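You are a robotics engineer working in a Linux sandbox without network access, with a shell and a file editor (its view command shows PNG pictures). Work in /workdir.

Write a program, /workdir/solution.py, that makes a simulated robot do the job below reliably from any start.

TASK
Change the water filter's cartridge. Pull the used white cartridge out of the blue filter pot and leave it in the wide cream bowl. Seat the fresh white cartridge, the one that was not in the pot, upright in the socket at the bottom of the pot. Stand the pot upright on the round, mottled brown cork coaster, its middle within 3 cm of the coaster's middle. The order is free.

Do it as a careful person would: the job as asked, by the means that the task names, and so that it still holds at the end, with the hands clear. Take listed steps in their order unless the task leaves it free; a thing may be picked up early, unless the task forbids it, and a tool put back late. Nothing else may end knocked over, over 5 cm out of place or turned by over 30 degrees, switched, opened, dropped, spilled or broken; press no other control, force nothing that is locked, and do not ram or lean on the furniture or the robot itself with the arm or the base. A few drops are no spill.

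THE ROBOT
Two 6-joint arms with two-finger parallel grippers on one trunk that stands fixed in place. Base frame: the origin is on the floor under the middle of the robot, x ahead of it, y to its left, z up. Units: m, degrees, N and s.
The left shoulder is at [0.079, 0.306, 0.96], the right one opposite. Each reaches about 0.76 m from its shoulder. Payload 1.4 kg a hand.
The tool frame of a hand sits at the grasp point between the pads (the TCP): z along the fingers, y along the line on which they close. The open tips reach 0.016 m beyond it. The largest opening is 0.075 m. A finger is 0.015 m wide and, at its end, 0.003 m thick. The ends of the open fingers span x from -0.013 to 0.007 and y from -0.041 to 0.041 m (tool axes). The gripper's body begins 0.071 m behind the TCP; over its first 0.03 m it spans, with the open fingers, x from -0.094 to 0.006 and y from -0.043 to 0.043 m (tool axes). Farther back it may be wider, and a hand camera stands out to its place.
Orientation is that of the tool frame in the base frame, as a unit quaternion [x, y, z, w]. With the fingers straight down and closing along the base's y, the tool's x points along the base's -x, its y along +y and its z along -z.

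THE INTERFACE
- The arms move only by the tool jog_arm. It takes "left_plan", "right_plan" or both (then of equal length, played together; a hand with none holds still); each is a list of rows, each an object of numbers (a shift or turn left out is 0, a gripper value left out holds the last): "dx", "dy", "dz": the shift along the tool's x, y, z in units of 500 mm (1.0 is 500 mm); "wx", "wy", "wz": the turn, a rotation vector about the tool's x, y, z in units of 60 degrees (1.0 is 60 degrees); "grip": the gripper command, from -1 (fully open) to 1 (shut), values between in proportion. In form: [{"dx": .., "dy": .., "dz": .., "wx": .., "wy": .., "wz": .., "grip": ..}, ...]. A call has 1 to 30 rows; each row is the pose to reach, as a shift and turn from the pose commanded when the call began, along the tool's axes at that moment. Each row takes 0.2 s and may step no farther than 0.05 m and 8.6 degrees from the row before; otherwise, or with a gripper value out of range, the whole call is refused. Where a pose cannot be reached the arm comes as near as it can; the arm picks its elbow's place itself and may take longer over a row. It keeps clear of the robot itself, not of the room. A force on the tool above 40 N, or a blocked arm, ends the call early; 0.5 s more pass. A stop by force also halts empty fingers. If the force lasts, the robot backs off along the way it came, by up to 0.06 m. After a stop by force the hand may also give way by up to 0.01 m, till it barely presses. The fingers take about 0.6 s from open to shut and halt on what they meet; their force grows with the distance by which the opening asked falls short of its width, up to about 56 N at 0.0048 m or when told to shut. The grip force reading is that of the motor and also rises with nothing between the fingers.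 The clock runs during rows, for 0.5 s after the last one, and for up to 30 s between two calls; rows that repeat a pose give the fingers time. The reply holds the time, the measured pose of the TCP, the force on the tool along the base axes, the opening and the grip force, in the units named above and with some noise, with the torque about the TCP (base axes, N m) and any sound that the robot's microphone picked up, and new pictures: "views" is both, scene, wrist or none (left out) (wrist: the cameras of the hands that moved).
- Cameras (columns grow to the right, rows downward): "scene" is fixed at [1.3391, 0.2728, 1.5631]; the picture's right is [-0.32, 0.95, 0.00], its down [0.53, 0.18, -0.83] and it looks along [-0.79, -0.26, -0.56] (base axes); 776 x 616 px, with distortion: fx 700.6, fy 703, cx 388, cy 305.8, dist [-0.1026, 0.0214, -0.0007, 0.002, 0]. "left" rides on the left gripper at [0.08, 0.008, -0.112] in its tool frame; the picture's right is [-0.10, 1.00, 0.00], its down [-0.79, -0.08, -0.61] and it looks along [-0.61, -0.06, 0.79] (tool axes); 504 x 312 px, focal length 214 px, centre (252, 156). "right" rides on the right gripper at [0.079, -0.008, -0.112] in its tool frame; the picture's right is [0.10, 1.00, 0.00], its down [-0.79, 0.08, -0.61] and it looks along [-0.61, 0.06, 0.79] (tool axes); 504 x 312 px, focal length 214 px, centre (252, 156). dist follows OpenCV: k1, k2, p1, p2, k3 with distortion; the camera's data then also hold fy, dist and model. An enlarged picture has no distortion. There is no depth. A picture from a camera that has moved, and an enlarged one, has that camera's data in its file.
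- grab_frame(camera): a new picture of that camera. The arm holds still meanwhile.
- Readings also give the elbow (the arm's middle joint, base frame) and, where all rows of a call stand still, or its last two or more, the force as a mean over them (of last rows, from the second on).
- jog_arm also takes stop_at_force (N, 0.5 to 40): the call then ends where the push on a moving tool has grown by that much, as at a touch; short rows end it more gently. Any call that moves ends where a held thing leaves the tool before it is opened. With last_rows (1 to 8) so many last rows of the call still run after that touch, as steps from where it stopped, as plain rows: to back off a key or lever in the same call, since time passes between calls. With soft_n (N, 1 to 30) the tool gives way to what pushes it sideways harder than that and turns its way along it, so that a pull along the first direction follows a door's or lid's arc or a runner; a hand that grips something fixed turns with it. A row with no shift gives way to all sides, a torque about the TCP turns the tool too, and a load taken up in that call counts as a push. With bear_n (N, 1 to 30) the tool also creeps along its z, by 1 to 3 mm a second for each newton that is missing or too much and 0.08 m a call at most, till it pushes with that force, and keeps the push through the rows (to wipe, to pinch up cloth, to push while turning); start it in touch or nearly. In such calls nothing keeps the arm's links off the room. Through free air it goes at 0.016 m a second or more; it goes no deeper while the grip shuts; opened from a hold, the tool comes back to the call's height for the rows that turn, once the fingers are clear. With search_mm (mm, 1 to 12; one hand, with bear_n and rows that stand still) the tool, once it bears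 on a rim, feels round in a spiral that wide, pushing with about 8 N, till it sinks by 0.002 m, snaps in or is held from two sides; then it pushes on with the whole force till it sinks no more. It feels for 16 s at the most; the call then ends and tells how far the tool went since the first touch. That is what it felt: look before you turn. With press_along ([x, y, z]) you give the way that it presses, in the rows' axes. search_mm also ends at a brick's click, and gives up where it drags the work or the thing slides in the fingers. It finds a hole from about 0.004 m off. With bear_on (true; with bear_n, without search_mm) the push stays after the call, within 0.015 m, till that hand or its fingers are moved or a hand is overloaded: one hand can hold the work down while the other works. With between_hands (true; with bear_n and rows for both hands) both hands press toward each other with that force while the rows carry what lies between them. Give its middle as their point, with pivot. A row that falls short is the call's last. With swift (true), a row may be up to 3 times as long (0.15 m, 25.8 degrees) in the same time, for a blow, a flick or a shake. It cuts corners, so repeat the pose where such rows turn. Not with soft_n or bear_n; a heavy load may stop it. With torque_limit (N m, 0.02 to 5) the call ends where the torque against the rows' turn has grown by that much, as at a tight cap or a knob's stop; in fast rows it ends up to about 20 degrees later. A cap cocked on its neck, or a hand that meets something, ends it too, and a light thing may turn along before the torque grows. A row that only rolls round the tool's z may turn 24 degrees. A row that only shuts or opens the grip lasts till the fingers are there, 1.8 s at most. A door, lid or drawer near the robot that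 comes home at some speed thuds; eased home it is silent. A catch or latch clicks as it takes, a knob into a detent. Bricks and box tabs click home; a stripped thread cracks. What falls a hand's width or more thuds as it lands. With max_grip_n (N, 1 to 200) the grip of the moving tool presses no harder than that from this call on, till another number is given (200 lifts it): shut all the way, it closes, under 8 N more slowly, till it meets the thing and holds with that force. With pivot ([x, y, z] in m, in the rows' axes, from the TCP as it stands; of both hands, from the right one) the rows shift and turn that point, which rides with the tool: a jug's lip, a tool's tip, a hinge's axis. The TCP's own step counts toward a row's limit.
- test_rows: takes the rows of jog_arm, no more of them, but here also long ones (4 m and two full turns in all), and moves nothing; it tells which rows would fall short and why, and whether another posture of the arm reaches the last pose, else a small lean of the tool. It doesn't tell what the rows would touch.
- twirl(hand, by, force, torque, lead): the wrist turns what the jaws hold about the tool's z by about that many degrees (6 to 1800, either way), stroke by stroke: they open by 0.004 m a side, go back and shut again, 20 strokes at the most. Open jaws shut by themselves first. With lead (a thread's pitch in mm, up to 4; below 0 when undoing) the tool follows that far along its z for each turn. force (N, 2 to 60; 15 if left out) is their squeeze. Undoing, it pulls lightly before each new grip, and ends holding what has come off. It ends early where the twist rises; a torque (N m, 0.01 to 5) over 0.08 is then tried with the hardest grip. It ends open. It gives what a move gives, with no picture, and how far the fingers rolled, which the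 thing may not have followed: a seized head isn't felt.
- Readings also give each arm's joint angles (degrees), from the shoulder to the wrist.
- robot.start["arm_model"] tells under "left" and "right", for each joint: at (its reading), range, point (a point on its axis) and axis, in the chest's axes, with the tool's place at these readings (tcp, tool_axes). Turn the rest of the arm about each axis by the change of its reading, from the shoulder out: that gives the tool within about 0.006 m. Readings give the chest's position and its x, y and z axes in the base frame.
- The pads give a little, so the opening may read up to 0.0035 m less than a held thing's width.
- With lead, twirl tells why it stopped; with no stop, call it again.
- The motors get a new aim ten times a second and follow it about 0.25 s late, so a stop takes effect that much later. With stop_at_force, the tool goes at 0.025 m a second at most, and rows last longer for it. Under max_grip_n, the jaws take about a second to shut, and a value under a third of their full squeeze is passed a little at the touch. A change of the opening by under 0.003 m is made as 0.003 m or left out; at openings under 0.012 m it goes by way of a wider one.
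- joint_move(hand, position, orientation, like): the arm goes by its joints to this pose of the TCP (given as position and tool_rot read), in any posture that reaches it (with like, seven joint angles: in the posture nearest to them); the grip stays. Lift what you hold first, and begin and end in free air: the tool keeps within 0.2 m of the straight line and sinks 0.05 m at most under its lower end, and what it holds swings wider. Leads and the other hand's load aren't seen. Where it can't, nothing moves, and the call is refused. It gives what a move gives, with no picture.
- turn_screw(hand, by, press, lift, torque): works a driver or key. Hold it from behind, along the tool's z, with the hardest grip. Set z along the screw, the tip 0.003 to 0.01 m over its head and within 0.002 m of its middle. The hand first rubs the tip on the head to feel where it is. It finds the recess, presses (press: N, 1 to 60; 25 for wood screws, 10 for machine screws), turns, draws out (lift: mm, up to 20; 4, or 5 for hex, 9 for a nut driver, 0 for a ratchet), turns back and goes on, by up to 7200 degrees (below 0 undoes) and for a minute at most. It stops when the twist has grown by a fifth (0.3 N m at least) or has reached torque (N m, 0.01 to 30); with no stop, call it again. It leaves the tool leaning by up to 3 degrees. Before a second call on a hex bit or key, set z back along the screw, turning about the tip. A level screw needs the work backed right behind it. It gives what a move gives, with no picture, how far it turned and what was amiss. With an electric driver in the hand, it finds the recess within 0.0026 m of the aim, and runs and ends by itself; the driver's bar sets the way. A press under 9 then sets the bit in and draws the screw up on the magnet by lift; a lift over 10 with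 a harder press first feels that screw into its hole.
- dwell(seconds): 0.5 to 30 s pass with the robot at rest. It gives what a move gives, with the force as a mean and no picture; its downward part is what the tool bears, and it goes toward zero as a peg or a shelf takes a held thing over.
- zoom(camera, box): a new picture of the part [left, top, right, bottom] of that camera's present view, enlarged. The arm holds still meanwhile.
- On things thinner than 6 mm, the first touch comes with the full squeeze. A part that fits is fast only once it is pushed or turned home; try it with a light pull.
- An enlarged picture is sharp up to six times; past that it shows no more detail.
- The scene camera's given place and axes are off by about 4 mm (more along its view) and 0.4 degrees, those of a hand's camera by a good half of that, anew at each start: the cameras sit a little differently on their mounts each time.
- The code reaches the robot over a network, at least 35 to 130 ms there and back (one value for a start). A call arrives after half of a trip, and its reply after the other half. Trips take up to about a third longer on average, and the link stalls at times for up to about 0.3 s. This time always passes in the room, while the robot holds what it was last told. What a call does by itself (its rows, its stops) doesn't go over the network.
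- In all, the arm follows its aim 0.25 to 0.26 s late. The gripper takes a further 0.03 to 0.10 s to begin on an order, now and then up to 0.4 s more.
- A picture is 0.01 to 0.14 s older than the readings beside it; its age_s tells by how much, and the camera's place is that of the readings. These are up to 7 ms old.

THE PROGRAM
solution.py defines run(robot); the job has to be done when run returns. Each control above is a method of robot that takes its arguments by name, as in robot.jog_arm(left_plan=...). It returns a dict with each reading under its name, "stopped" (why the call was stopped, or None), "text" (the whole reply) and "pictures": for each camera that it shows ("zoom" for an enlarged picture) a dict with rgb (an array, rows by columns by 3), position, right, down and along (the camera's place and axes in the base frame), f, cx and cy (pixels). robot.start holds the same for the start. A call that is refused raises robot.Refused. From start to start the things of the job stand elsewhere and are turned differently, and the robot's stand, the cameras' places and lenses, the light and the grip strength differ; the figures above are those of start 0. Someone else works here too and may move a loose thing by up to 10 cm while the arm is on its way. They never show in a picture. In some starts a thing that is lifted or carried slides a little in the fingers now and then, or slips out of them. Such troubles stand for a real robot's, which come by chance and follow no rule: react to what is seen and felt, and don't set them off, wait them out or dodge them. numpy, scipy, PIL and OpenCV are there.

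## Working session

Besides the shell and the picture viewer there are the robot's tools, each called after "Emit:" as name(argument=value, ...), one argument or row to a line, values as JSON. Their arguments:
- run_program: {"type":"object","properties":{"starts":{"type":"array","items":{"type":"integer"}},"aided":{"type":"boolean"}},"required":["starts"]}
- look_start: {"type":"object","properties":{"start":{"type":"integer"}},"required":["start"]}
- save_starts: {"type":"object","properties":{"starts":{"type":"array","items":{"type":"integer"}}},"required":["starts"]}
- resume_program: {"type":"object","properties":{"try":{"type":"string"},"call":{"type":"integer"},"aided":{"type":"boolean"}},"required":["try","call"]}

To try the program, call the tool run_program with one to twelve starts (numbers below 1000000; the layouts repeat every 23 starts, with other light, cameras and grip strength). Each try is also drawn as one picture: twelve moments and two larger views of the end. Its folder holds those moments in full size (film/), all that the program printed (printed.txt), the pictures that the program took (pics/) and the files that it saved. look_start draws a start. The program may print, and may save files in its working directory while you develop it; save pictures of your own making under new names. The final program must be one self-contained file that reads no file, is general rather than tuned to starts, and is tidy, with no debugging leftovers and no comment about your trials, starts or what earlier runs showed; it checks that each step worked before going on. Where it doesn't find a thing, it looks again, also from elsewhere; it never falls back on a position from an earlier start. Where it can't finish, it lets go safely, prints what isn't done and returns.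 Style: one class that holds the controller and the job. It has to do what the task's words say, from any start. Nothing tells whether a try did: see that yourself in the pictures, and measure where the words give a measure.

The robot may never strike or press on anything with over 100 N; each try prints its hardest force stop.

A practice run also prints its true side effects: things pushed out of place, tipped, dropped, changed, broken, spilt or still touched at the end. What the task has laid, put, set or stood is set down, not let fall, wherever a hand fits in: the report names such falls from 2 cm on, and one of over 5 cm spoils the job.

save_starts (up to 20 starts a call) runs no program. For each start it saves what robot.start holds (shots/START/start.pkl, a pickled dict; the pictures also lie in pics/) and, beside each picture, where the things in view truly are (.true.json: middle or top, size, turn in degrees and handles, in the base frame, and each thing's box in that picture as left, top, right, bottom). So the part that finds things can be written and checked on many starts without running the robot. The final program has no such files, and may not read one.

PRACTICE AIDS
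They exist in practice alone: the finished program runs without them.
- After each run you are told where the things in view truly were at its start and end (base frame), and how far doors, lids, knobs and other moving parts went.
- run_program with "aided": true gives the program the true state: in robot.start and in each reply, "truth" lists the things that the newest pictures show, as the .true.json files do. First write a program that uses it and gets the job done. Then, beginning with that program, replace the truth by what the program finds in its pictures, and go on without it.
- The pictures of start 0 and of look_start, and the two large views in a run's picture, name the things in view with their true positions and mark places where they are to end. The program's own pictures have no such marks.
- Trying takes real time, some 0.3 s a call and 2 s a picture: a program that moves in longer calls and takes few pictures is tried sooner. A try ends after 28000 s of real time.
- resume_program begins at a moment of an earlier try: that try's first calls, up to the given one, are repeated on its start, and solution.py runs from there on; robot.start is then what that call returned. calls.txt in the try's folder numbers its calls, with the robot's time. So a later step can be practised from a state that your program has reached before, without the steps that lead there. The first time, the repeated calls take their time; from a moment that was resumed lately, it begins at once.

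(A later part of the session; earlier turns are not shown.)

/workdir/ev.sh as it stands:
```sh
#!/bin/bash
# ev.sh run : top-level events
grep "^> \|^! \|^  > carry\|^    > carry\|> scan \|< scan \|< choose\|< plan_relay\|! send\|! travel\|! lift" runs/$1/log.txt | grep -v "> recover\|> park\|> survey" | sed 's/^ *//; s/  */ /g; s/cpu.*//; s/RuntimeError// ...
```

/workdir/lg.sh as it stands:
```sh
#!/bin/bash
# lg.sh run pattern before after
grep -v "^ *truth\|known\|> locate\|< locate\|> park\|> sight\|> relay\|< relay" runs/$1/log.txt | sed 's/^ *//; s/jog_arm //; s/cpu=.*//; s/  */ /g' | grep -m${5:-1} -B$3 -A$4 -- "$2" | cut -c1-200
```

Emit:
run_program(
  starts=[61,38,27,20,21,24,25,26,28,36],
  aided=true,
)

```text
start 61: the program ran to its end; ended at 620 s after 332 calls; force stops 0; side effects: none; picture: runs/031_start61/film.png
truly, at the start (base frame, m): filter cartridge middle [0.531, -0.1, 0.978], turned -90.0 degrees; stoneware fruit bowl middle [0.807, 0.139, 0.948], turned -12.0 degrees; filter cartridge middle [0.808, -0.14, 0.958], turned 119.0 degrees; water filter pot middle [0.531, -0.1, 0.976], turned -90.0 degrees; cork coaster middle [0.502, 0.089, 0.917], turned -86.0 degrees
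truly, at the end (base frame, m): filter cartridge middle [0.759, 0.15, 0.964], turned -48.0 degrees; stoneware fruit bowl middle [0.807, 0.139, 0.948], turned -12.0 degrees; filter cartridge middle [0.832, -0.145, 0.958], turned -80.0 degrees; water filter pot middle [0.505, 0.097, 0.982], turned -67.0 degrees
truly, parts that move: island top drawer slides from 0 (shut) to 440 (open) mm: 0 at the start, 0 to 0 on the way, 0 at the end
Trouble: the fingers shut to 0.000 m, not on the fresh cartridge.
Trouble: the fingers shut to 0.000 m, not on the fresh cartridge.
Trouble: the fingers shut to 0.000 m, not on the fresh cartridge.
Trouble: the fingers shut to 0.000 m, not on the fresh cartridge.
Trouble: the fingers shut to 0.000 m, not on the fresh cartridge.
Trouble: the fingers shut to 0.000 m, not on the fresh cartridge.
Trouble: the fingers shut to 0.000 m, not on the fresh cartridge.
Trouble: the fingers shut to 0.000 m, not on the fresh cartridge.
Not done: the fresh cartridge is not in the socket.

start 38: the program ran to its end; ended at 580 s after 319 calls; force stops 0; side effects: none; picture: runs/031_start38/film.png
truly, at the start (base frame, m): filter cartridge middle [0.531, -0.1, 0.978], turned -90.0 degrees; stoneware fruit bowl middle [0.807, 0.139, 0.948], turned -12.0 degrees; filter cartridge middle [0.808, -0.14, 0.958], turned 119.0 degrees; water filter pot middle [0.531, -0.1, 0.976], turned -90.0 degrees; cork coaster middle [0.502, 0.089, 0.917], turned -86.0 degrees
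truly, at the end (base frame, m): filter cartridge middle [0.764, 0.153, 0.964], turned -42.0 degrees; stoneware fruit bowl middle [0.807, 0.139, 0.948], turned -12.0 degrees; filter cartridge middle [0.823, -0.144, 0.958], turned 42.0 degrees; water filter pot middle [0.502, 0.094, 0.982], turned -67.0 degrees
truly, parts that move: island top drawer slides from 0 (shut) to 440 (open) mm: 0 at the start, 0 to 0 on the way, 0 at the end
Trouble: the fingers shut to 0.000 m, not on the fresh cartridge.
Trouble: the fingers shut to 0.000 m, not on the fresh cartridge.
Trouble: the fingers shut to 0.000 m, not on the fresh cartridge.
Trouble: the fingers shut to 0.000 m, not on the fresh cartridge.
Trouble: the fingers shut to 0.000 m, not on the fresh cartridge.
Trouble: the fingers shut to 0.000 m, not on the fresh cartridge.
Trouble: the fingers shut to 0.000 m, not on the fresh cartridge.
Trouble: the fingers shut to 0.000 m, not on the fresh cartridge.
Not done: the fresh cartridge is not in the socket.

start 27: the program ran to its end; ended at 338 s after 226 calls; force stops 0; side effects: none; picture: runs/031_start27/film.png
truly, at the start (base frame, m): filter cartridge middle [0.651, -0.057, 0.978], turned -45.0 degrees; stoneware fruit bowl middle [0.725, 0.325, 0.948], turned -127.0 degrees; filter cartridge middle [0.754, 0.01, 0.958], turned -97.0 degrees; cartridge seat in the filter pot top [0.651, -0.057, 0.933], turned -45.0 degrees; water filter pot middle [0.651, -0.057, 0.976], turned -45.0 degrees; cork coaster middle [0.427, 0.078, 0.917], turned -103.0 degrees
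truly, at the end (base frame, m): filter cartridge middle [0.698, 0.32, 0.964], turned -6.0 degrees; stoneware fruit bowl middle [0.725, 0.325, 0.948], turned -127.0 degrees; filter cartridge middle [0.43, 0.078, 0.984], turned 127.0 degrees; water filter pot middle [0.43, 0.08, 0.982], turned -42.0 degrees
truly, parts that move: island top drawer slides from 0 (shut) to 440 (open) mm: 0 at the start, 0 to 0 on the way, 0 at the end
Trouble: the fingers shut to 0.000 m, not on the fresh cartridge.
The job is done.

start 20: the program ran to its end; ended at 214 s after 155 calls; force stops 0; side effects: none; picture: runs/031_start20/film.png
truly, at the start (base frame, m): filter cartridge middle [0.437, -0.05, 0.978], turned -90.0 degrees; stoneware fruit bowl middle [0.764, 0.094, 0.948], turned -173.0 degrees; filter cartridge middle [0.686, -0.143, 0.958], turned -137.0 degrees; water filter pot middle [0.437, -0.05, 0.976], turned -90.0 degrees; cork coaster middle [0.398, 0.204, 0.917], turned 95.0 degrees
truly, at the end (base frame, m): filter cartridge middle [0.719, 0.112, 0.964], turned -73.0 degrees; stoneware fruit bowl middle [0.764, 0.094, 0.948], turned -173.0 degrees; filter cartridge middle [0.403, 0.204, 0.984], turned -94.0 degrees; cartridge seat in the filter pot top [0.402, 0.203, 0.939], turned -59.0 degrees; water filter pot middle [0.402, 0.203, 0.982], turned -59.0 degrees; cork coaster middle [0.398, 0.204, 0.917], turned 95.0 degrees
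truly, parts that move: island top drawer slides from 0 (shut) to 440 (open) mm: 0 at the start, 0 to 0 on the way, 0 at the end
The job is done.

start 21: the program ran to its end; ended at 535 s after 336 calls; force stops 1, the hardest at 40 N; side effects: none; picture: runs/031_start21/film.png
truly, at the start (base frame, m): filter cartridge middle [0.52, 0.064, 0.978], turned -90.0 degrees; stoneware fruit bowl middle [0.782, 0.269, 0.948], turned 6.0 degrees; filter cartridge middle [0.646, -0.078, 0.958], turned 17.0 degrees; water filter pot middle [0.52, 0.064, 0.976], turned -90.0 degrees; cork coaster middle [0.4, 0.215, 0.917], turned -178.0 degrees
truly, at the end (base frame, m): filter cartridge middle [0.726, 0.267, 0.964], turned -142.0 degrees; stoneware fruit bowl middle [0.782, 0.269, 0.948], turned 6.0 degrees; filter cartridge middle [0.403, 0.215, 0.984], turned 31.0 degrees; water filter pot middle [0.402, 0.216, 0.982], turned -75.0 degrees
truly, parts that move: island top drawer slides from 0 (shut) to 440 (open) mm: 0 at the start, 0 to 0 on the way, 0 at the end
Trouble: the used cartridge slipped out of the fingers.
Trouble: the used cartridge slipped out of the fingers.
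Trouble: the used cartridge is out of reach.
Trouble: stopped in row 11 (right hand): the force on the tool passed its limit at 40 N (the readings are from after the stop); the commanded pose is now the measured one.
Trouble: the used cartridge is out of reach.
Trouble: the fresh cartridge is not where it was seen.
Trouble: something is in the way of the fresh cartridge.
The job is done.

start 24: the program ran to its end; ended at 177 s after 136 calls; force stops 0; side effects: none; picture: runs/031_start24/film.png
truly, at the start (base frame, m): filter cartridge middle [0.439, 0.0, 0.978], turned -90.0 degrees; stoneware fruit bowl middle [0.766, 0.255, 0.948], turned -91.0 degrees; filter cartridge middle [0.608, -0.036, 0.958], turned -106.0 degrees; cartridge seat in the filter pot top [0.439, 0.0, 0.933], turned -90.0 degrees; water filter pot middle [0.439, 0.0, 0.976], turned -90.0 degrees; cork coaster middle [0.366, 0.188, 0.917], turned 178.0 degrees
truly, at the end (base frame, m): filter cartridge middle [0.736, 0.253, 0.964], turned -65.0 degrees; stoneware fruit bowl middle [0.766, 0.255, 0.948], turned -91.0 degrees; filter cartridge middle [0.372, 0.187, 0.984], turned -76.0 degrees; cartridge seat in the filter pot top [0.372, 0.186, 0.939], turned -72.0 degrees; water filter pot middle [0.372, 0.186, 0.982], turned -72.0 degrees; cork coaster middle [0.366, 0.188, 0.917], turned 178.0 degrees
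truly, parts that move: island top drawer slides from 0 (shut) to 440 (open) mm: 0 at the start, 0 to 0 on the way, 0 at the end
The job is done.

start 25: the program ran to its end; ended at 177 s after 137 calls; force stops 0; side effects: none; picture: runs/031_start25/film.png
truly, at the start (base frame, m): filter cartridge middle [0.427, -0.05, 0.978], turned -90.0 degrees; stoneware fruit bowl middle [0.727, 0.243, 0.948], turned -102.0 degrees; filter cartridge middle [0.545, -0.11, 0.958], turned -21.0 degrees; water filter pot middle [0.427, -0.05, 0.976], turned -90.0 degrees; cork coaster middle [0.405, 0.11, 0.917], turned 80.0 degrees
truly, at the end (base frame, m): filter cartridge middle [0.696, 0.249, 0.964], turned -48.0 degrees; stoneware fruit bowl middle [0.727, 0.243, 0.948], turned -102.0 degrees; filter cartridge middle [0.411, 0.109, 0.984], turned 7.0 degrees; cartridge seat in the filter pot top [0.41, 0.109, 0.939], turned -81.0 degrees; water filter pot middle [0.41, 0.109, 0.982], turned -81.0 degrees; cork coaster middle [0.405, 0.11, 0.917], turned 80.0 degrees
truly, parts that move: island top drawer slides from 0 (shut) to 440 (open) mm: 0 at the start, 0 to 0 on the way, 0 at the end
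The job is done.

start 26: the program ran to its end; ended at 177 s after 139 calls; force stops 0; side effects: none; picture: runs/031_start26/film.png
truly, at the start (base frame, m): filter cartridge middle [0.52, -0.083, 0.978], turned -90.0 degrees; stoneware fruit bowl middle [0.763, 0.208, 0.948], turned 68.0 degrees; filter cartridge middle [0.701, -0.158, 0.958], turned -7.0 degrees; cartridge seat in the filter pot top [0.52, -0.083, 0.933], turned -90.0 degrees; water filter pot middle [0.52, -0.083, 0.976], turned -90.0 degrees; cork coaster middle [0.454, 0.147, 0.917], turned 151.0 degrees
truly, at the end (base frame, m): filter cartridge middle [0.723, 0.201, 0.964], turned -62.0 degrees; stoneware fruit bowl middle [0.763, 0.208, 0.948], turned 68.0 degrees; filter cartridge middle [0.459, 0.143, 0.984], turned 25.0 degrees; cartridge seat in the filter pot top [0.458, 0.144, 0.939], turned -67.0 degrees; water filter pot middle [0.458, 0.144, 0.982], turned -67.0 degrees; cork coaster middle [0.454, 0.147, 0.917], turned 150.0 degrees
truly, parts that move: island top drawer slides from 0 (shut) to 440 (open) mm: 0 at the start, 0 to 0 on the way, 0 at the end
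The job is done.

start 28: the program ran to its end; ended at 236 s after 174 calls; force stops 0; side effects: none; picture: runs/031_start28/film.png
truly, at the start (base frame, m): filter cartridge middle [0.47, -0.038, 0.978], turned -90.0 degrees; stoneware fruit bowl middle [0.693, 0.289, 0.948], turned -72.0 degrees; filter cartridge middle [0.721, -0.069, 0.958], turned -125.0 degrees; water filter pot middle [0.47, -0.038, 0.976], turned -90.0 degrees; cork coaster middle [0.343, 0.222, 0.917], turned -52.0 degrees
truly, at the end (base frame, m): filter cartridge middle [0.672, 0.281, 0.964], turned -51.0 degrees; stoneware fruit bowl middle [0.693, 0.289, 0.948], turned -72.0 degrees; filter cartridge middle [0.346, 0.225, 0.984], turned -95.0 degrees; cartridge seat in the filter pot top [0.345, 0.226, 0.939], turned -65.0 degrees; water filter pot middle [0.345, 0.226, 0.982], turned -65.0 degrees; cork coaster middle [0.343, 0.222, 0.917], turned -52.0 degrees
truly, parts that move: island top drawer slides from 0 (shut) to 440 (open) mm: 0 at the start, 0 to 0 on the way, 0 at the end
Trouble: the fresh cartridge is not where it was seen.
The job is done.

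start 36: the program ran to its end; ended at 221 s after 170 calls; force stops 0; side effects: none; picture: runs/031_start36/film.png
truly, at the start (base frame, m): filter cartridge middle [0.611, 0.0, 0.978], turned -90.0 degrees; stoneware fruit bowl middle [0.918, 0.255, 0.948], turned -72.0 degrees; filter cartridge middle [0.659, -0.17, 0.958], turned 112.0 degrees; cartridge seat in the filter pot top [0.611, 0.0, 0.933], turned -90.0 degrees; water filter pot middle [0.611, 0.0, 0.976], turned -90.0 degrees; cork coaster middle [0.533, 0.219, 0.917], turned 159.0 degrees
truly, at the end (base frame, m): filter cartridge middle [0.855, 0.22, 0.945], turned -84.0 degrees; stoneware fruit bowl middle [0.918, 0.255, 0.948], turned -72.0 degrees; filter cartridge middle [0.528, 0.222, 0.984], turned 152.0 degrees; water filter pot middle [0.526, 0.221, 0.982], turned -25.0 degrees
truly, parts that move: island top drawer slides from 0 (shut) to 440 (open) mm: 0 at the start, 0 to 0 on the way, 0 at the end
The job is done.
```

```bash
cd /workdir; ./lg.sh 031_start61 "fingers shut" 27 0 1 | grep -v "> choose" | cut -c1-175; grep "truth filter cartridge'" runs/031_start61/log.txt | awk '{print $4,$5,$6}' | uniq | tr '\n' ' '; echo;  ./lg.sh 031_start38 "fingers shut" 24 0 1 | grep -v "> choose" | cut -c1-175; grep "truth filter cartridge'" runs/031_start38/log.txt | awk '{print $4,$5,$6}' | uniq | tr '\n' ' '; echo; ./lg.sh 031_start27 "fingers shut" 25 0 1 | grep -v "> choose" | cut -c1-175; grep "truth filter cartridge'" runs/031_start27/log.txt | awk '{print $4,$5,$6,$NF}' | uniq | head -4| tr '\n' ' '
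```

```text
< choose_grip {cost=4.6069, hand=right, pose=([ 0.8157 -0.1363 0.9998] z=[0.9175 0.3881 0.0872]), height=0.0820, opening=0.0400} 
> travel right ([ 0.779 -0.1518 0.9963] z=[0.9175 0.3881 0.0872]) 0.0200
#106 right n=13 t=156.3 p=[0.7778, -0.1547, 0.9934] F=[-7.0, -1.2, 0.5] w=0.0394 g=0.0 
fit[31] used d=[ 9.0874 -2.2872 -7.1462] lean=1.7 sup=0.88 n=136
< sight view drop=-15.7 twist=[-0.2573 -3.9952 0. ] thing=<[ 0.8247 -0.1385 0.914 ] [0. 0. 1.]> 
< choose_grip {cost=5.7409, hand=right, pose=([ 0.8193 -0.1407 0.9995] z=[0.9197 0.3827 0.0872]), height=0.0820, opening=0.0400} 
#108 right n=3 t=158.2 p=[0.778, -0.1546, 0.9937] F=[-6.6, -2.3, 0.1] w=0.0324 g=0.0 
#109 right n=8 t=160.4 p=[0.7684, -0.1267, 1.0068] F=[4.0, -0.4, -1.7] w=0.0324 g=0.1 
#110 right n=3 t=161.6 p=[0.7652, -0.1273, 1.0207] F=[5.1, 1.1, -0.7] w=0.0324 g=0.1 
#111 right n=15 t=165.2 p=[0.8031, -0.1145, 1.0335] F=[3.9, 0.6, 2.2] w=0.0324 g=0.1 
#112 right n=11 t=168.0 p=[0.8058, -0.1136, 1.0042] F=[-2.6, 0.1, 0.9] w=0.0324 g=0.1 
#113 right n=8 t=170.2 p=[0.8071, -0.1151, 1.003] F=[-4.0, 0.1, 1.1] w=0.0324 g=0.0 
#114 right n=8 t=172.4 p=[0.8087, -0.1206, 1.0035] F=[-1.8, 0.1, 1.2] w=0.0324 g=0.1 
#115 right n=8 t=174.6 p=[0.811, -0.1245, 1.0075] F=[-0.9, 0.0, 2.4] w=0.0324 g=0.1 
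#116 right n=8 t=176.8 p=[0.8113, -0.1252, 0.9979] F=[-3.0, 0.0, 1.0] w=0.0324 g=0.1 
#117 right n=8 t=179.0 p=[0.8143, -0.1294, 0.9875] F=[1.5, 0.7, 0.7] w=0.0324 g=0.1 
#118 right n=8 t=181.2 p=[0.8145, -0.131, 0.9853] F=[-0.6, 0.8, -1.8] w=0.0324 g=0.0 
#119 right n=8 t=183.4 p=[0.8148, -0.1306, 0.9914] F=[6.1, 1.5, -1.1] w=0.0324 g=0.1 
#120 right n=8 t=185.6 p=[0.8167, -0.1333, 0.9934] F=[7.6, 2.9, 0.4] w=0.0324 g=0.0 
#121 right n=7 t=187.7 p=[0.8147, -0.1358, 0.9906] F=[-7.8, -1.9, 0.1] w=0.0324 g=0.0 
#122 right n=11 t=190.4 p=[0.8197, -0.1404, 0.9814] F=[5.3, 1.5, -0.7] w=0.0324 g=0.0 
< approach {cost=5.7409, hand=right, pose=([ 0.8193 -0.1407 0.9995] z=[0.9197 0.3827 0.0872]), height=0.0820, opening=0.0400} 
#123 right n=3 t=191.9 p=[0.8209, -0.1419, 0.9906] F=[5.0, 1.0, -0.9] w=0.0 g=44.5 
#124 right n=3 t=193.5 p=[0.821, -0.1416, 0.985] F=[4.6, 1.0, -0.3] w=0.0402 g=0.1 
#125 right n=11 t=196.3 p=[0.769, -0.1487, 1.0592] F=[-8.0, -0.7, 2.3] w=0.0402 g=0.0 
! pick: RuntimeError('the fingers shut to 0.000 m, not on the fresh cartridge')
[0.808, -0.14, 0.958] [0.831, -0.144, 0.958] [0.832, -0.145, 0.958] 
#104 right n=13 t=152.8 p=[0.7765, -0.1519, 0.9936] F=[-7.9, -1.3, 0.1] w=0.0402 g=0.0 
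fit[52] used d=[ 7.005 -2.9635 -8.0572] lean=1.7 sup=0.82 n=136
< sight view drop=-14.1 twist=[-0.7587 -3.7316 0. ] thing=<[ 0.8212 -0.1365 0.914 ] [0. 0. 1.]> 
< choose_grip {cost=4.6513, hand=right, pose=([ 0.8187 -0.1376 0.9998] z=[0.9185 0.3857 0.0872]), height=0.0820, opening=0.0400} 
#106 right n=3 t=154.9 p=[0.7769, -0.1514, 0.997] F=[-5.6, -1.5, 0.8] w=0.0324 g=0.0 
#107 right n=8 t=157.1 p=[0.7667, -0.1235, 1.0081] F=[13.1, 2.5, -2.0] w=0.0324 g=0.2 
#108 right n=3 t=158.3 p=[0.764, -0.1243, 1.0185] F=[5.1, 0.8, -1.0] w=0.0324 g=0.0 
#109 right n=15 t=161.9 p=[0.8025, -0.1126, 1.0387] F=[3.9, 0.4, 1.3] w=0.0324 g=0.0 
#110 right n=11 t=164.8 p=[0.806, -0.1104, 1.0052] F=[-0.6, -0.8, -0.2] w=0.0324 g=0.0 
#111 right n=8 t=167.0 p=[0.8071, -0.1132, 1.0054] F=[-0.8, 0.0, 0.3] w=0.0324 g=0.1 
#112 right n=8 t=169.2 p=[0.8097, -0.1207, 1.0058] F=[-5.3, -0.8, 0.8] w=0.0324 g=0.0 
#113 right n=7 t=171.2 p=[0.8105, -0.1215, 1.0035] F=[-3.8, -0.3, 1.0] w=0.0324 g=0.0 
#114 right n=8 t=173.5 p=[0.8144, -0.1264, 0.9911] F=[5.3, 1.8, 0.3] w=0.0324 g=0.1 
#115 right n=8 t=175.7 p=[0.8122, -0.1271, 0.9815] F=[-8.7, -1.3, -1.5] w=0.0324 g=0.1 
#116 right n=11 t=178.5 p=[0.8147, -0.1267, 0.9933] F=[9.6, 1.4, -1.3] w=0.0324 g=0.0 
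#117 right n=8 t=180.9 p=[0.814, -0.1332, 0.9982] F=[-4.2, 0.2, -1.1] w=0.0324 g=0.0 
#118 right n=8 t=183.1 p=[0.8166, -0.1327, 0.9996] F=[5.1, 1.1, 1.6] w=0.0324 g=0.0 
#119 right n=8 t=185.3 p=[0.8161, -0.1325, 0.9872] F=[0.1, 0.5, 0.4] w=0.0324 g=0.2 
#120 right n=8 t=187.6 p=[0.8177, -0.1364, 0.9886] F=[-2.8, -0.8, -0.1] w=0.0324 g=0.0 
< approach {cost=4.6513, hand=right, pose=([ 0.8187 -0.1376 0.9998] z=[0.9185 0.3857 0.0872]), height=0.0820, opening=0.0400} 
#121 right n=3 t=189.0 p=[0.818, -0.1368, 0.9907] F=[-2.4, -0.9, -0.1] w=0.0 g=40.6 
#122 right n=3 t=190.6 p=[0.8188, -0.1374, 0.9907] F=[-0.3, 0.2, 0.3] w=0.0399 g=0.1 
#123 right n=11 t=193.4 p=[0.7689, -0.1459, 1.0223] F=[-1.6, 0.6, -0.8] w=0.0399 g=0.1 
! pick: RuntimeError('the fingers shut to 0.000 m, not on the fresh cartridge')
[0.808, -0.14, 0.958] [0.815, -0.142, 0.958] [0.823, -0.145, 0.958] [0.823, -0.144, 0.958] 
> carry fresh f
> pick fresh f
> approach fresh f
< choose_grip {cost=2.7568, hand=right, pose=([0.7555 0.0111 1. ] z=[0.8213 0.5705 0. ]), height=0.0820, opening=0.0400} 
#95 right n=3 t=131.1 p=[0.3034, -0.4161, 1.1278] F=[-1.5, 2.4, -2.1] w=0.0402 g=0.0 
> travel right ([ 0.6807 -0.039 1.09 ] z=[ 0.7712 0.537 -0.342 ])
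#96 right n=21 t=136.1 p=[0.6791, -0.0424, 1.0961] F=[-9.0, -3.6, -4.1] w=0.0402 g=0.1 
fit[30] used d=[-2.4218 3.6245 -3.79 ] lean=1.0 sup=0.93 n=137
< sight view drop=-3.5 twist=[-3.3043 -1.3317 0. ] thing=<[0.755 0.0122 0.914 ] [0. 0. 1.]> 
< choose_grip {cost=2.7430, hand=right, pose=([0.755 0.0122 1. ] z=[0.8204 0.5717 0. ]), height=0.0820, opening=0.0400} 
> travel right ([ 0.7222 -0.0107 1. ] z=[0.8204 0.5717 0. ]) 0.0200
#98 right n=9 t=138.8 p=[0.7223, -0.0122, 1.0062] F=[-1.6, -1.6, 1.4] w=0.0402 g=0.1 
#99 right n=2 t=139.8 p=[0.7222, -0.011, 0.9991] F=[-0.3, -1.4, 1.9] w=0.0402 g=0.1 
fit[31] used d=[-0.7414 0.0492 0.8518] lean=0.4 sup=0.88 n=146
< sight view drop=-2.9 twist=[-3.4504 -0.9386 0. ] thing=<[0.7538 0.0118 0.914 ] [0. 0. 1.]> 
< choose_grip {cost=2.6857, hand=right, pose=([0.7538 0.0118 1. ] z=[ 0.8203 0.5719 -0. ]), height=0.0820, opening=0.0400} 
#101 right n=6 t=141.9 p=[0.7382, 0.0008, 0.9955] F=[-7.5, -3.6, 0.6] w=0.0402 g=0.0 
#102 right n=14 t=145.4 p=[0.7551, 0.0119, 0.9986] F=[-7.5, -4.4, -0.3] w=0.0402 g=0.2 
< approach {cost=2.6857, hand=right, pose=([0.7538 0.0118 1. ] z=[ 0.8203 0.5719 -0. ]), height=0.0820, opening=0.0400} 
#103 right n=3 t=146.8 p=[0.7551, 0.0137, 1.0072] F=[-4.6, -1.9, 1.0] w=0.0 g=42.0 
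#104 right n=3 t=148.2 p=[0.7552, 0.0141, 1.0059] F=[1.2, 0.3, 1.7] w=0.04 g=0.1 
#105 right n=10 t=150.8 p=[0.7095, -0.0129, 0.9795] F=[5.9, 3.9, -0.5] w=0.04 g=0.1 
! pick: RuntimeError('the fingers shut to 0.000 m, not on the fresh cartridge')
[0.754, 0.01, 0.958] 0} [0.725, 0.042, 0.939] 84} [0.713, 0.049, 0.959] 82} [0.527, 0.22, 0.981] 86} 
```

```bash
cd /workdir && ./ev.sh 031_start21 120; ./lg.sh 031_start21 "passed its limit" 14 0 1 | cut -c1-175; ./lg.sh 031_start21 "in the way" 22 0 1 | cut -c1-200
```

```text
> discard_used
> carry used plan_bowl bowl
< choose_grip {cost=0.7691, hand=left, pose=([0.5113 0.0617 1.016 ] z=[ 0.6774 -0.3577 -0.6428])
< choose_grip {cost=0.8072, hand=left, pose=([0.5214 0.0586 1.0152] z=[ 0.6788 -0.355 -0.6428])
< choose_grip {cost=0.8194, hand=left, pose=([0.5241 0.06 1.0152] z=[ 0.6805 -0.3518 -0.6428])
! lift: ('the used cartridge slipped out of the fingers')
! discard_used: ('the used cartridge slipped out of the fingers')
> scan_pot used
> scan used points True
< scan True 
> discard_used
< plan_relay <[0.459 0.291 0.934] [ 0.7036 -0.7036 0.0993]> 
> carry used f
< choose_grip {cost=5.6411, hand=right, pose=([0.5222 0.1031 0.9992] z=[ 0.2479 0.6622 -0.7071])
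< choose_grip {cost=4.4043, hand=right, pose=([0.5138 0.1158 1. ] z=[ 0.2502 0.724 -0.6428])
< choose_grip {cost=4.5893, hand=right, pose=([0.5141 0.1207 1. ] z=[ 0.2459 0.7255 -0.6428])
! lift: ('the used cartridge slipped out of the fingers')
! discard_used: ('the used cartridge slipped out of the fingers')
> scan_pot used
> scan used points True
< scan True 
> discard_used
< plan_relay <[0.49 0.2162 0.934 ] [0. 0.9951 0.0993]> 
> carry used f
< choose_grip {cost=5.3959, hand=right, pose=([0.518 0.1031 0.9948] z=[ 0.0776 0.8155 -0.5736])
< choose_grip {cost=7.6967, hand=right, pose=([0.5047 0.1112 1.001 ] z=[ 0.0529 0.8174 -0.5736])
! discard_used: ('the used cartridge is out of reach')
! recover: ('stopped in row 11 (right hand): the force on the tool passed its limit at 40 N (the readings are from after
> discard_used
< plan_relay <[0.459 0.291 0.934] [ 0.7036 -0.7036 0.0993]> 
> carry used f
< choose_grip {cost=5.8300, hand=right, pose=([0.5169 0.1005 1.0015] z=[ 0.0745 0.8158 -0.5736])
! discard_used: ('the used cartridge is out of reach')
> move_pot
> carry pot plan_coaster coaster
< choose_grip {cost=0.1480, hand=left, pose=([0.4813 0.0053 1.025 ] z=[ 0.5287 -0.3655 -0.766 ])
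< choose_grip {cost=0.0492, hand=left, pose=([0.4819 0.0049 1.025 ] z=[ 0.5287 -0.3656 -0.766 ])
< choose_grip {cost=0.0460, hand=left, pose=([0.4831 0.0069 1.025 ] z=[ 0.5303 -0.3632 -0.766 ])
> discard_used
< plan_relay <[0.521 0.091 0.934] [-0.7036 -0.7036 0.0993]> 
> carry used f
< choose_grip {cost=1.7141, hand=left, pose=([0.3986 0.2588 1.0065] z=[ 0.1444 0.0964 -0.9848])
< choose_grip {cost=1.5559, hand=left, pose=([0.3967 0.262 1.0068] z=[ 0.1432 0.0983 -0.9848])
< choose_grip {cost=1.7439, hand=left, pose=([0.3929 0.2642 1.0115] z=[ 0.1427 0.099 -0.9848])
> seat_fresh
< choose_grip {cost=1.5044, hand=right, pose=([ 0.6446 -0.0818 0.996 ] z=[ 0.7674 0.2864 -0.5736])
< choose_grip {cost=1.4052, hand=right, pose=([ 0.6411 -0.0674 0.996 ] z=[ 0.8599 0.1027 -0.5 ])
! seat_fresh: ('the fresh cartridge is not where it was seen')
> seat_fresh
< plan_relay <[0.57 0.02 0.914] [0. 0. 1.]> 
> carry fresh f
< choose_grip {cost=0.1931, hand=right, pose=([ 0.6183 -0.1287 0.996 ] z=[ 0.7324 0.2247 -0.6428])
< choose_grip {cost=0.1441, hand=right, pose=([ 0.6168 -0.1162 0.996 ] z=[ 0.8224 0.2714 -0.5 ])
< choose_grip {cost=0.1113, hand=right, pose=([ 0.6121 -0.1154 0.996 ] z=[ 0.8213 0.2747 -0.5 ])
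! seat_fresh: ('something is in the way of the fresh cartridge')
> seat_fresh
< plan_relay <[ 0.57 -0.06 0.914] [0. 0. 1.]> 
> carry fresh f
< choose_grip {cost=0.1327, hand=right, pose=([ 0.6216 -0.1259 0.996 ] z=[ 0.6754 0.2094 -0.7071])
< choose_grip {cost=0.1741, hand=right, pose=([ 0.6208 -0.1117 0.996 ] z=[ 0.6826 0.4528 -0.5736])
< choose_grip {cost=0.1864, hand=right, pose=([ 0.6172 -0.1172 0.996 ] z=[ 0.6857 0.4481 -0.5736])
> seat_fresh
< choose_grip {cost=0.5722, hand=left, pose=([ 0.5785 -0.0748 0.996 ] z=[ 0.6638 -0.4799 -0.5736])
< choose_grip {cost=1.3115, hand=left, pose=([ 0.5791 -0.0774 0.996 ] z=[ 0.6625 -0.4817 -0.5736])
< choose_grip {cost=0.4426, hand=left, pose=([ 0.5792 -0.0764 0.996 ] z=[ 0.6632 -0.4807 -0.5736])
> discard_used
> carry used plan_bowl bowl
< choose_grip {cost=0.8944, hand=left, pose=([0.451 0.0378 0.9422] z=[ 0.2494 0.0693 -0.9659])
< choose_grip {cost=0.8620, hand=left, pose=([0.4515 0.042 0.9422] z=[ 0.2511 -0.0626 -0.9659])
< choose_grip {cost=0.8304, hand=left, pose=([0.4526 0.0438 0.9422] z=[ 0.2514 -0.0615 -0.9659])
> let_go
#72 right n=30 t=135.7 p=[0.5054, 0.0695, 1.0805] F=[-7.6, -3.4, -3.7] w=0.03 g=0.1 
#73 right n=12 t=138.7 p=[0.5049, 0.077, 1.0589] F=[-0.1, -1.0, -0.6] w=0.03 g=0.0 
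fit[33] pot d=[ 6.4278 3.525 -2.5828] lean=0.5 sup=0.53 n=54
< sight view drop=27.2 twist=[1.4147 5.1394 0. ] thing=<[0.5196 0.0805 0.914 ] [0. 0. 1.]> 
fit[34] used d=[0. 0. 0.] lean=0.0 sup=0.00 n=0
> choose_grip used f ['right'] {cost=7.6967, hand=right, pose=([0.5047 0.1112 1.001 ] z=[ 0.0529 0.8174 -0.5736]), height=0.0770, opening=0.0300}
! choose_grip: RuntimeError('the used cartridge is out of reach')
! approach: RuntimeError('the used cartridge is out of reach')
! pick: RuntimeError('the used cartridge is out of reach')
! carry: RuntimeError('the used cartridge is out of reach')
! relay: RuntimeError('the used cartridge is out of reach')
! discard_used: RuntimeError('the used cartridge is out of reach')
> recover
#75 right n=3 t=140.5 p=[0.5055, 0.0773, 1.0528] F=[5.1, 2.8, 2.2] w=0.04 g=0.0 
#76 right n=13 t=143.3 p=[0.4961, 0.034, 1.0583] F=[10.1, 3.9, 4.2] w=0.04 g=0.1 stopped in row 11 (right hand): the force on the tool passed its limit at 40 N (the readings a
< approach {cost=0.1113, hand=right, pose=([ 0.6121 -0.1154 0.996 ] z=[ 0.8213 0.2747 -0.5 ]), height=0.0820, opening=0.0400} 
#187 right n=3 t=326.0 p=[0.6114, -0.1162, 1.0227] F=[-2.8, -0.8, 0.2] w=0.0166 g=53.1 
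> lift right
#188 right n=7 t=328.0 p=[0.6098, -0.1161, 1.04] F=[-4.8, -2.2, -2.6] w=0.0165 g=53.6 
#189 right n=3 t=329.2 p=[0.6106, -0.1163, 1.0456] F=[-3.9, -1.3, -3.5] w=0.0165 g=54.2 
fit[74] used d=[-1.0698 -1.4479 0.9523] lean=3.3 sup=0.88 n=127
< sight_load None load=<[ 0.0712 -0.001 0.0408] [-0.8616 0.0567 -0.5044]> knob=[ 0.5348 3.6278 -0.5838] world=<[ 0.6094 -0.1174 0.9384] [-0.0087 0.0525 0.9986]> 
< pick right load=<[ 0.0712 -0.001 0.0408] [-0.8616 0.0567 -0.5044]> knob=[ 0.5348 3.6278 -0.5838] world=<[ 0.6094 -0.1174 0.9384] [-0.0087 0.0525 0.9986]> 
> put right f None
> travel right ([0.5726 0.0173 1.024 ] z=[ 0.7158 0.4829 -0.5044]) 0.0200
#191 right n=10 t=332.6 p=[0.5738, 0.0162, 1.0582] F=[-4.9, -3.5, -2.1] w=0.0165 g=54.0 
#192 right n=2 t=333.6 p=[0.5734, 0.0181, 1.0534] F=[-3.7, -1.8, -1.2] w=0.0165 g=53.9 
fit[75] used d=[-3.7144 -2.6057 -0.4595] lean=3.5 sup=0.94 n=81
< sight_load None load=<[ 0.0738 -0.0013 0.0371] [-0.8907 0.0577 -0.4508]> knob=[0.7912 3.4735 0.0996] world=<[0.5677 0.0184 0.9458] [0.0434 0.0299 0.9986]> 
> travel right ([0.5721 0.0172 1.0245] z=[ 0.7419 0.4963 -0.4508]) 0.0200
#194 right n=2 t=335.1 p=[0.5732, 0.0183, 1.0276] F=[6.1, 2.9, -0.6] w=0.0165 g=54.1 
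#195 right n=3 t=336.3 p=[0.5723, 0.0177, 1.053] F=[4.0, 2.2, -0.9] w=0.0165 g=53.7 
> lower right ([0.5721 0.0172 0.9965] z=[ 0.7419 0.4963 -0.4508])
#196 right n=6 t=338.1 p=[0.5705, 0.0174, 1.0396] F=[2.7, 1.3, -0.1] w=0.0165 g=54.4 
#197 right n=3 t=339.4 p=[0.5714, 0.0175, 1.0404] F=[0.7, 0.0, -1.9] w=0.0165 g=54.1 
#198 right n=3 t=340.8 p=[0.5713, 0.0167, 1.0398] F=[-0.2, -0.6, 0.1] w=0.0165 g=53.9 
< lower 0.0181 
! put: RuntimeError('something is in the way of the fresh cartridge')
```

```bash
cd /workdir; wc -l src/*.py; cat build.sh; ls runs | tail -15
```

```text
   58 src/a_head.py
  274 src/b_vision.py
  273 src/c_arm.py
   84 src/d_search.py
  277 src/e_control.py
  285 src/ee_look.py
  188 src/f_plan.py
  292 src/g_job.py
 1731 total
#!/bin/bash
# build.sh [final]
cd /workdir
if [ "$1" = final ]; then cat src/*.py > solution.py; else
{ cat src/*.py; echo; echo "_LOGGED = '''survey park travel sight sight_load sight_content align_scene locate approach choose_grip pick lower release put lift relay move_pot discard_used seat_fresh plan_relay recover scan scan_pot carry insert has_moved let_go'''.split()"; cat debug.py; [ -n "$1" ] && cat "$1"; } > solution.py; fi
python3 -m py_compile solution.py && wc -l solution.py
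027_start50
027_start61
028_start15
029_start15
030_start15
031_start20
031_start21
031_start24
031_start25
031_start26
031_start27
031_start28
031_start36
031_start38
031_start61
```

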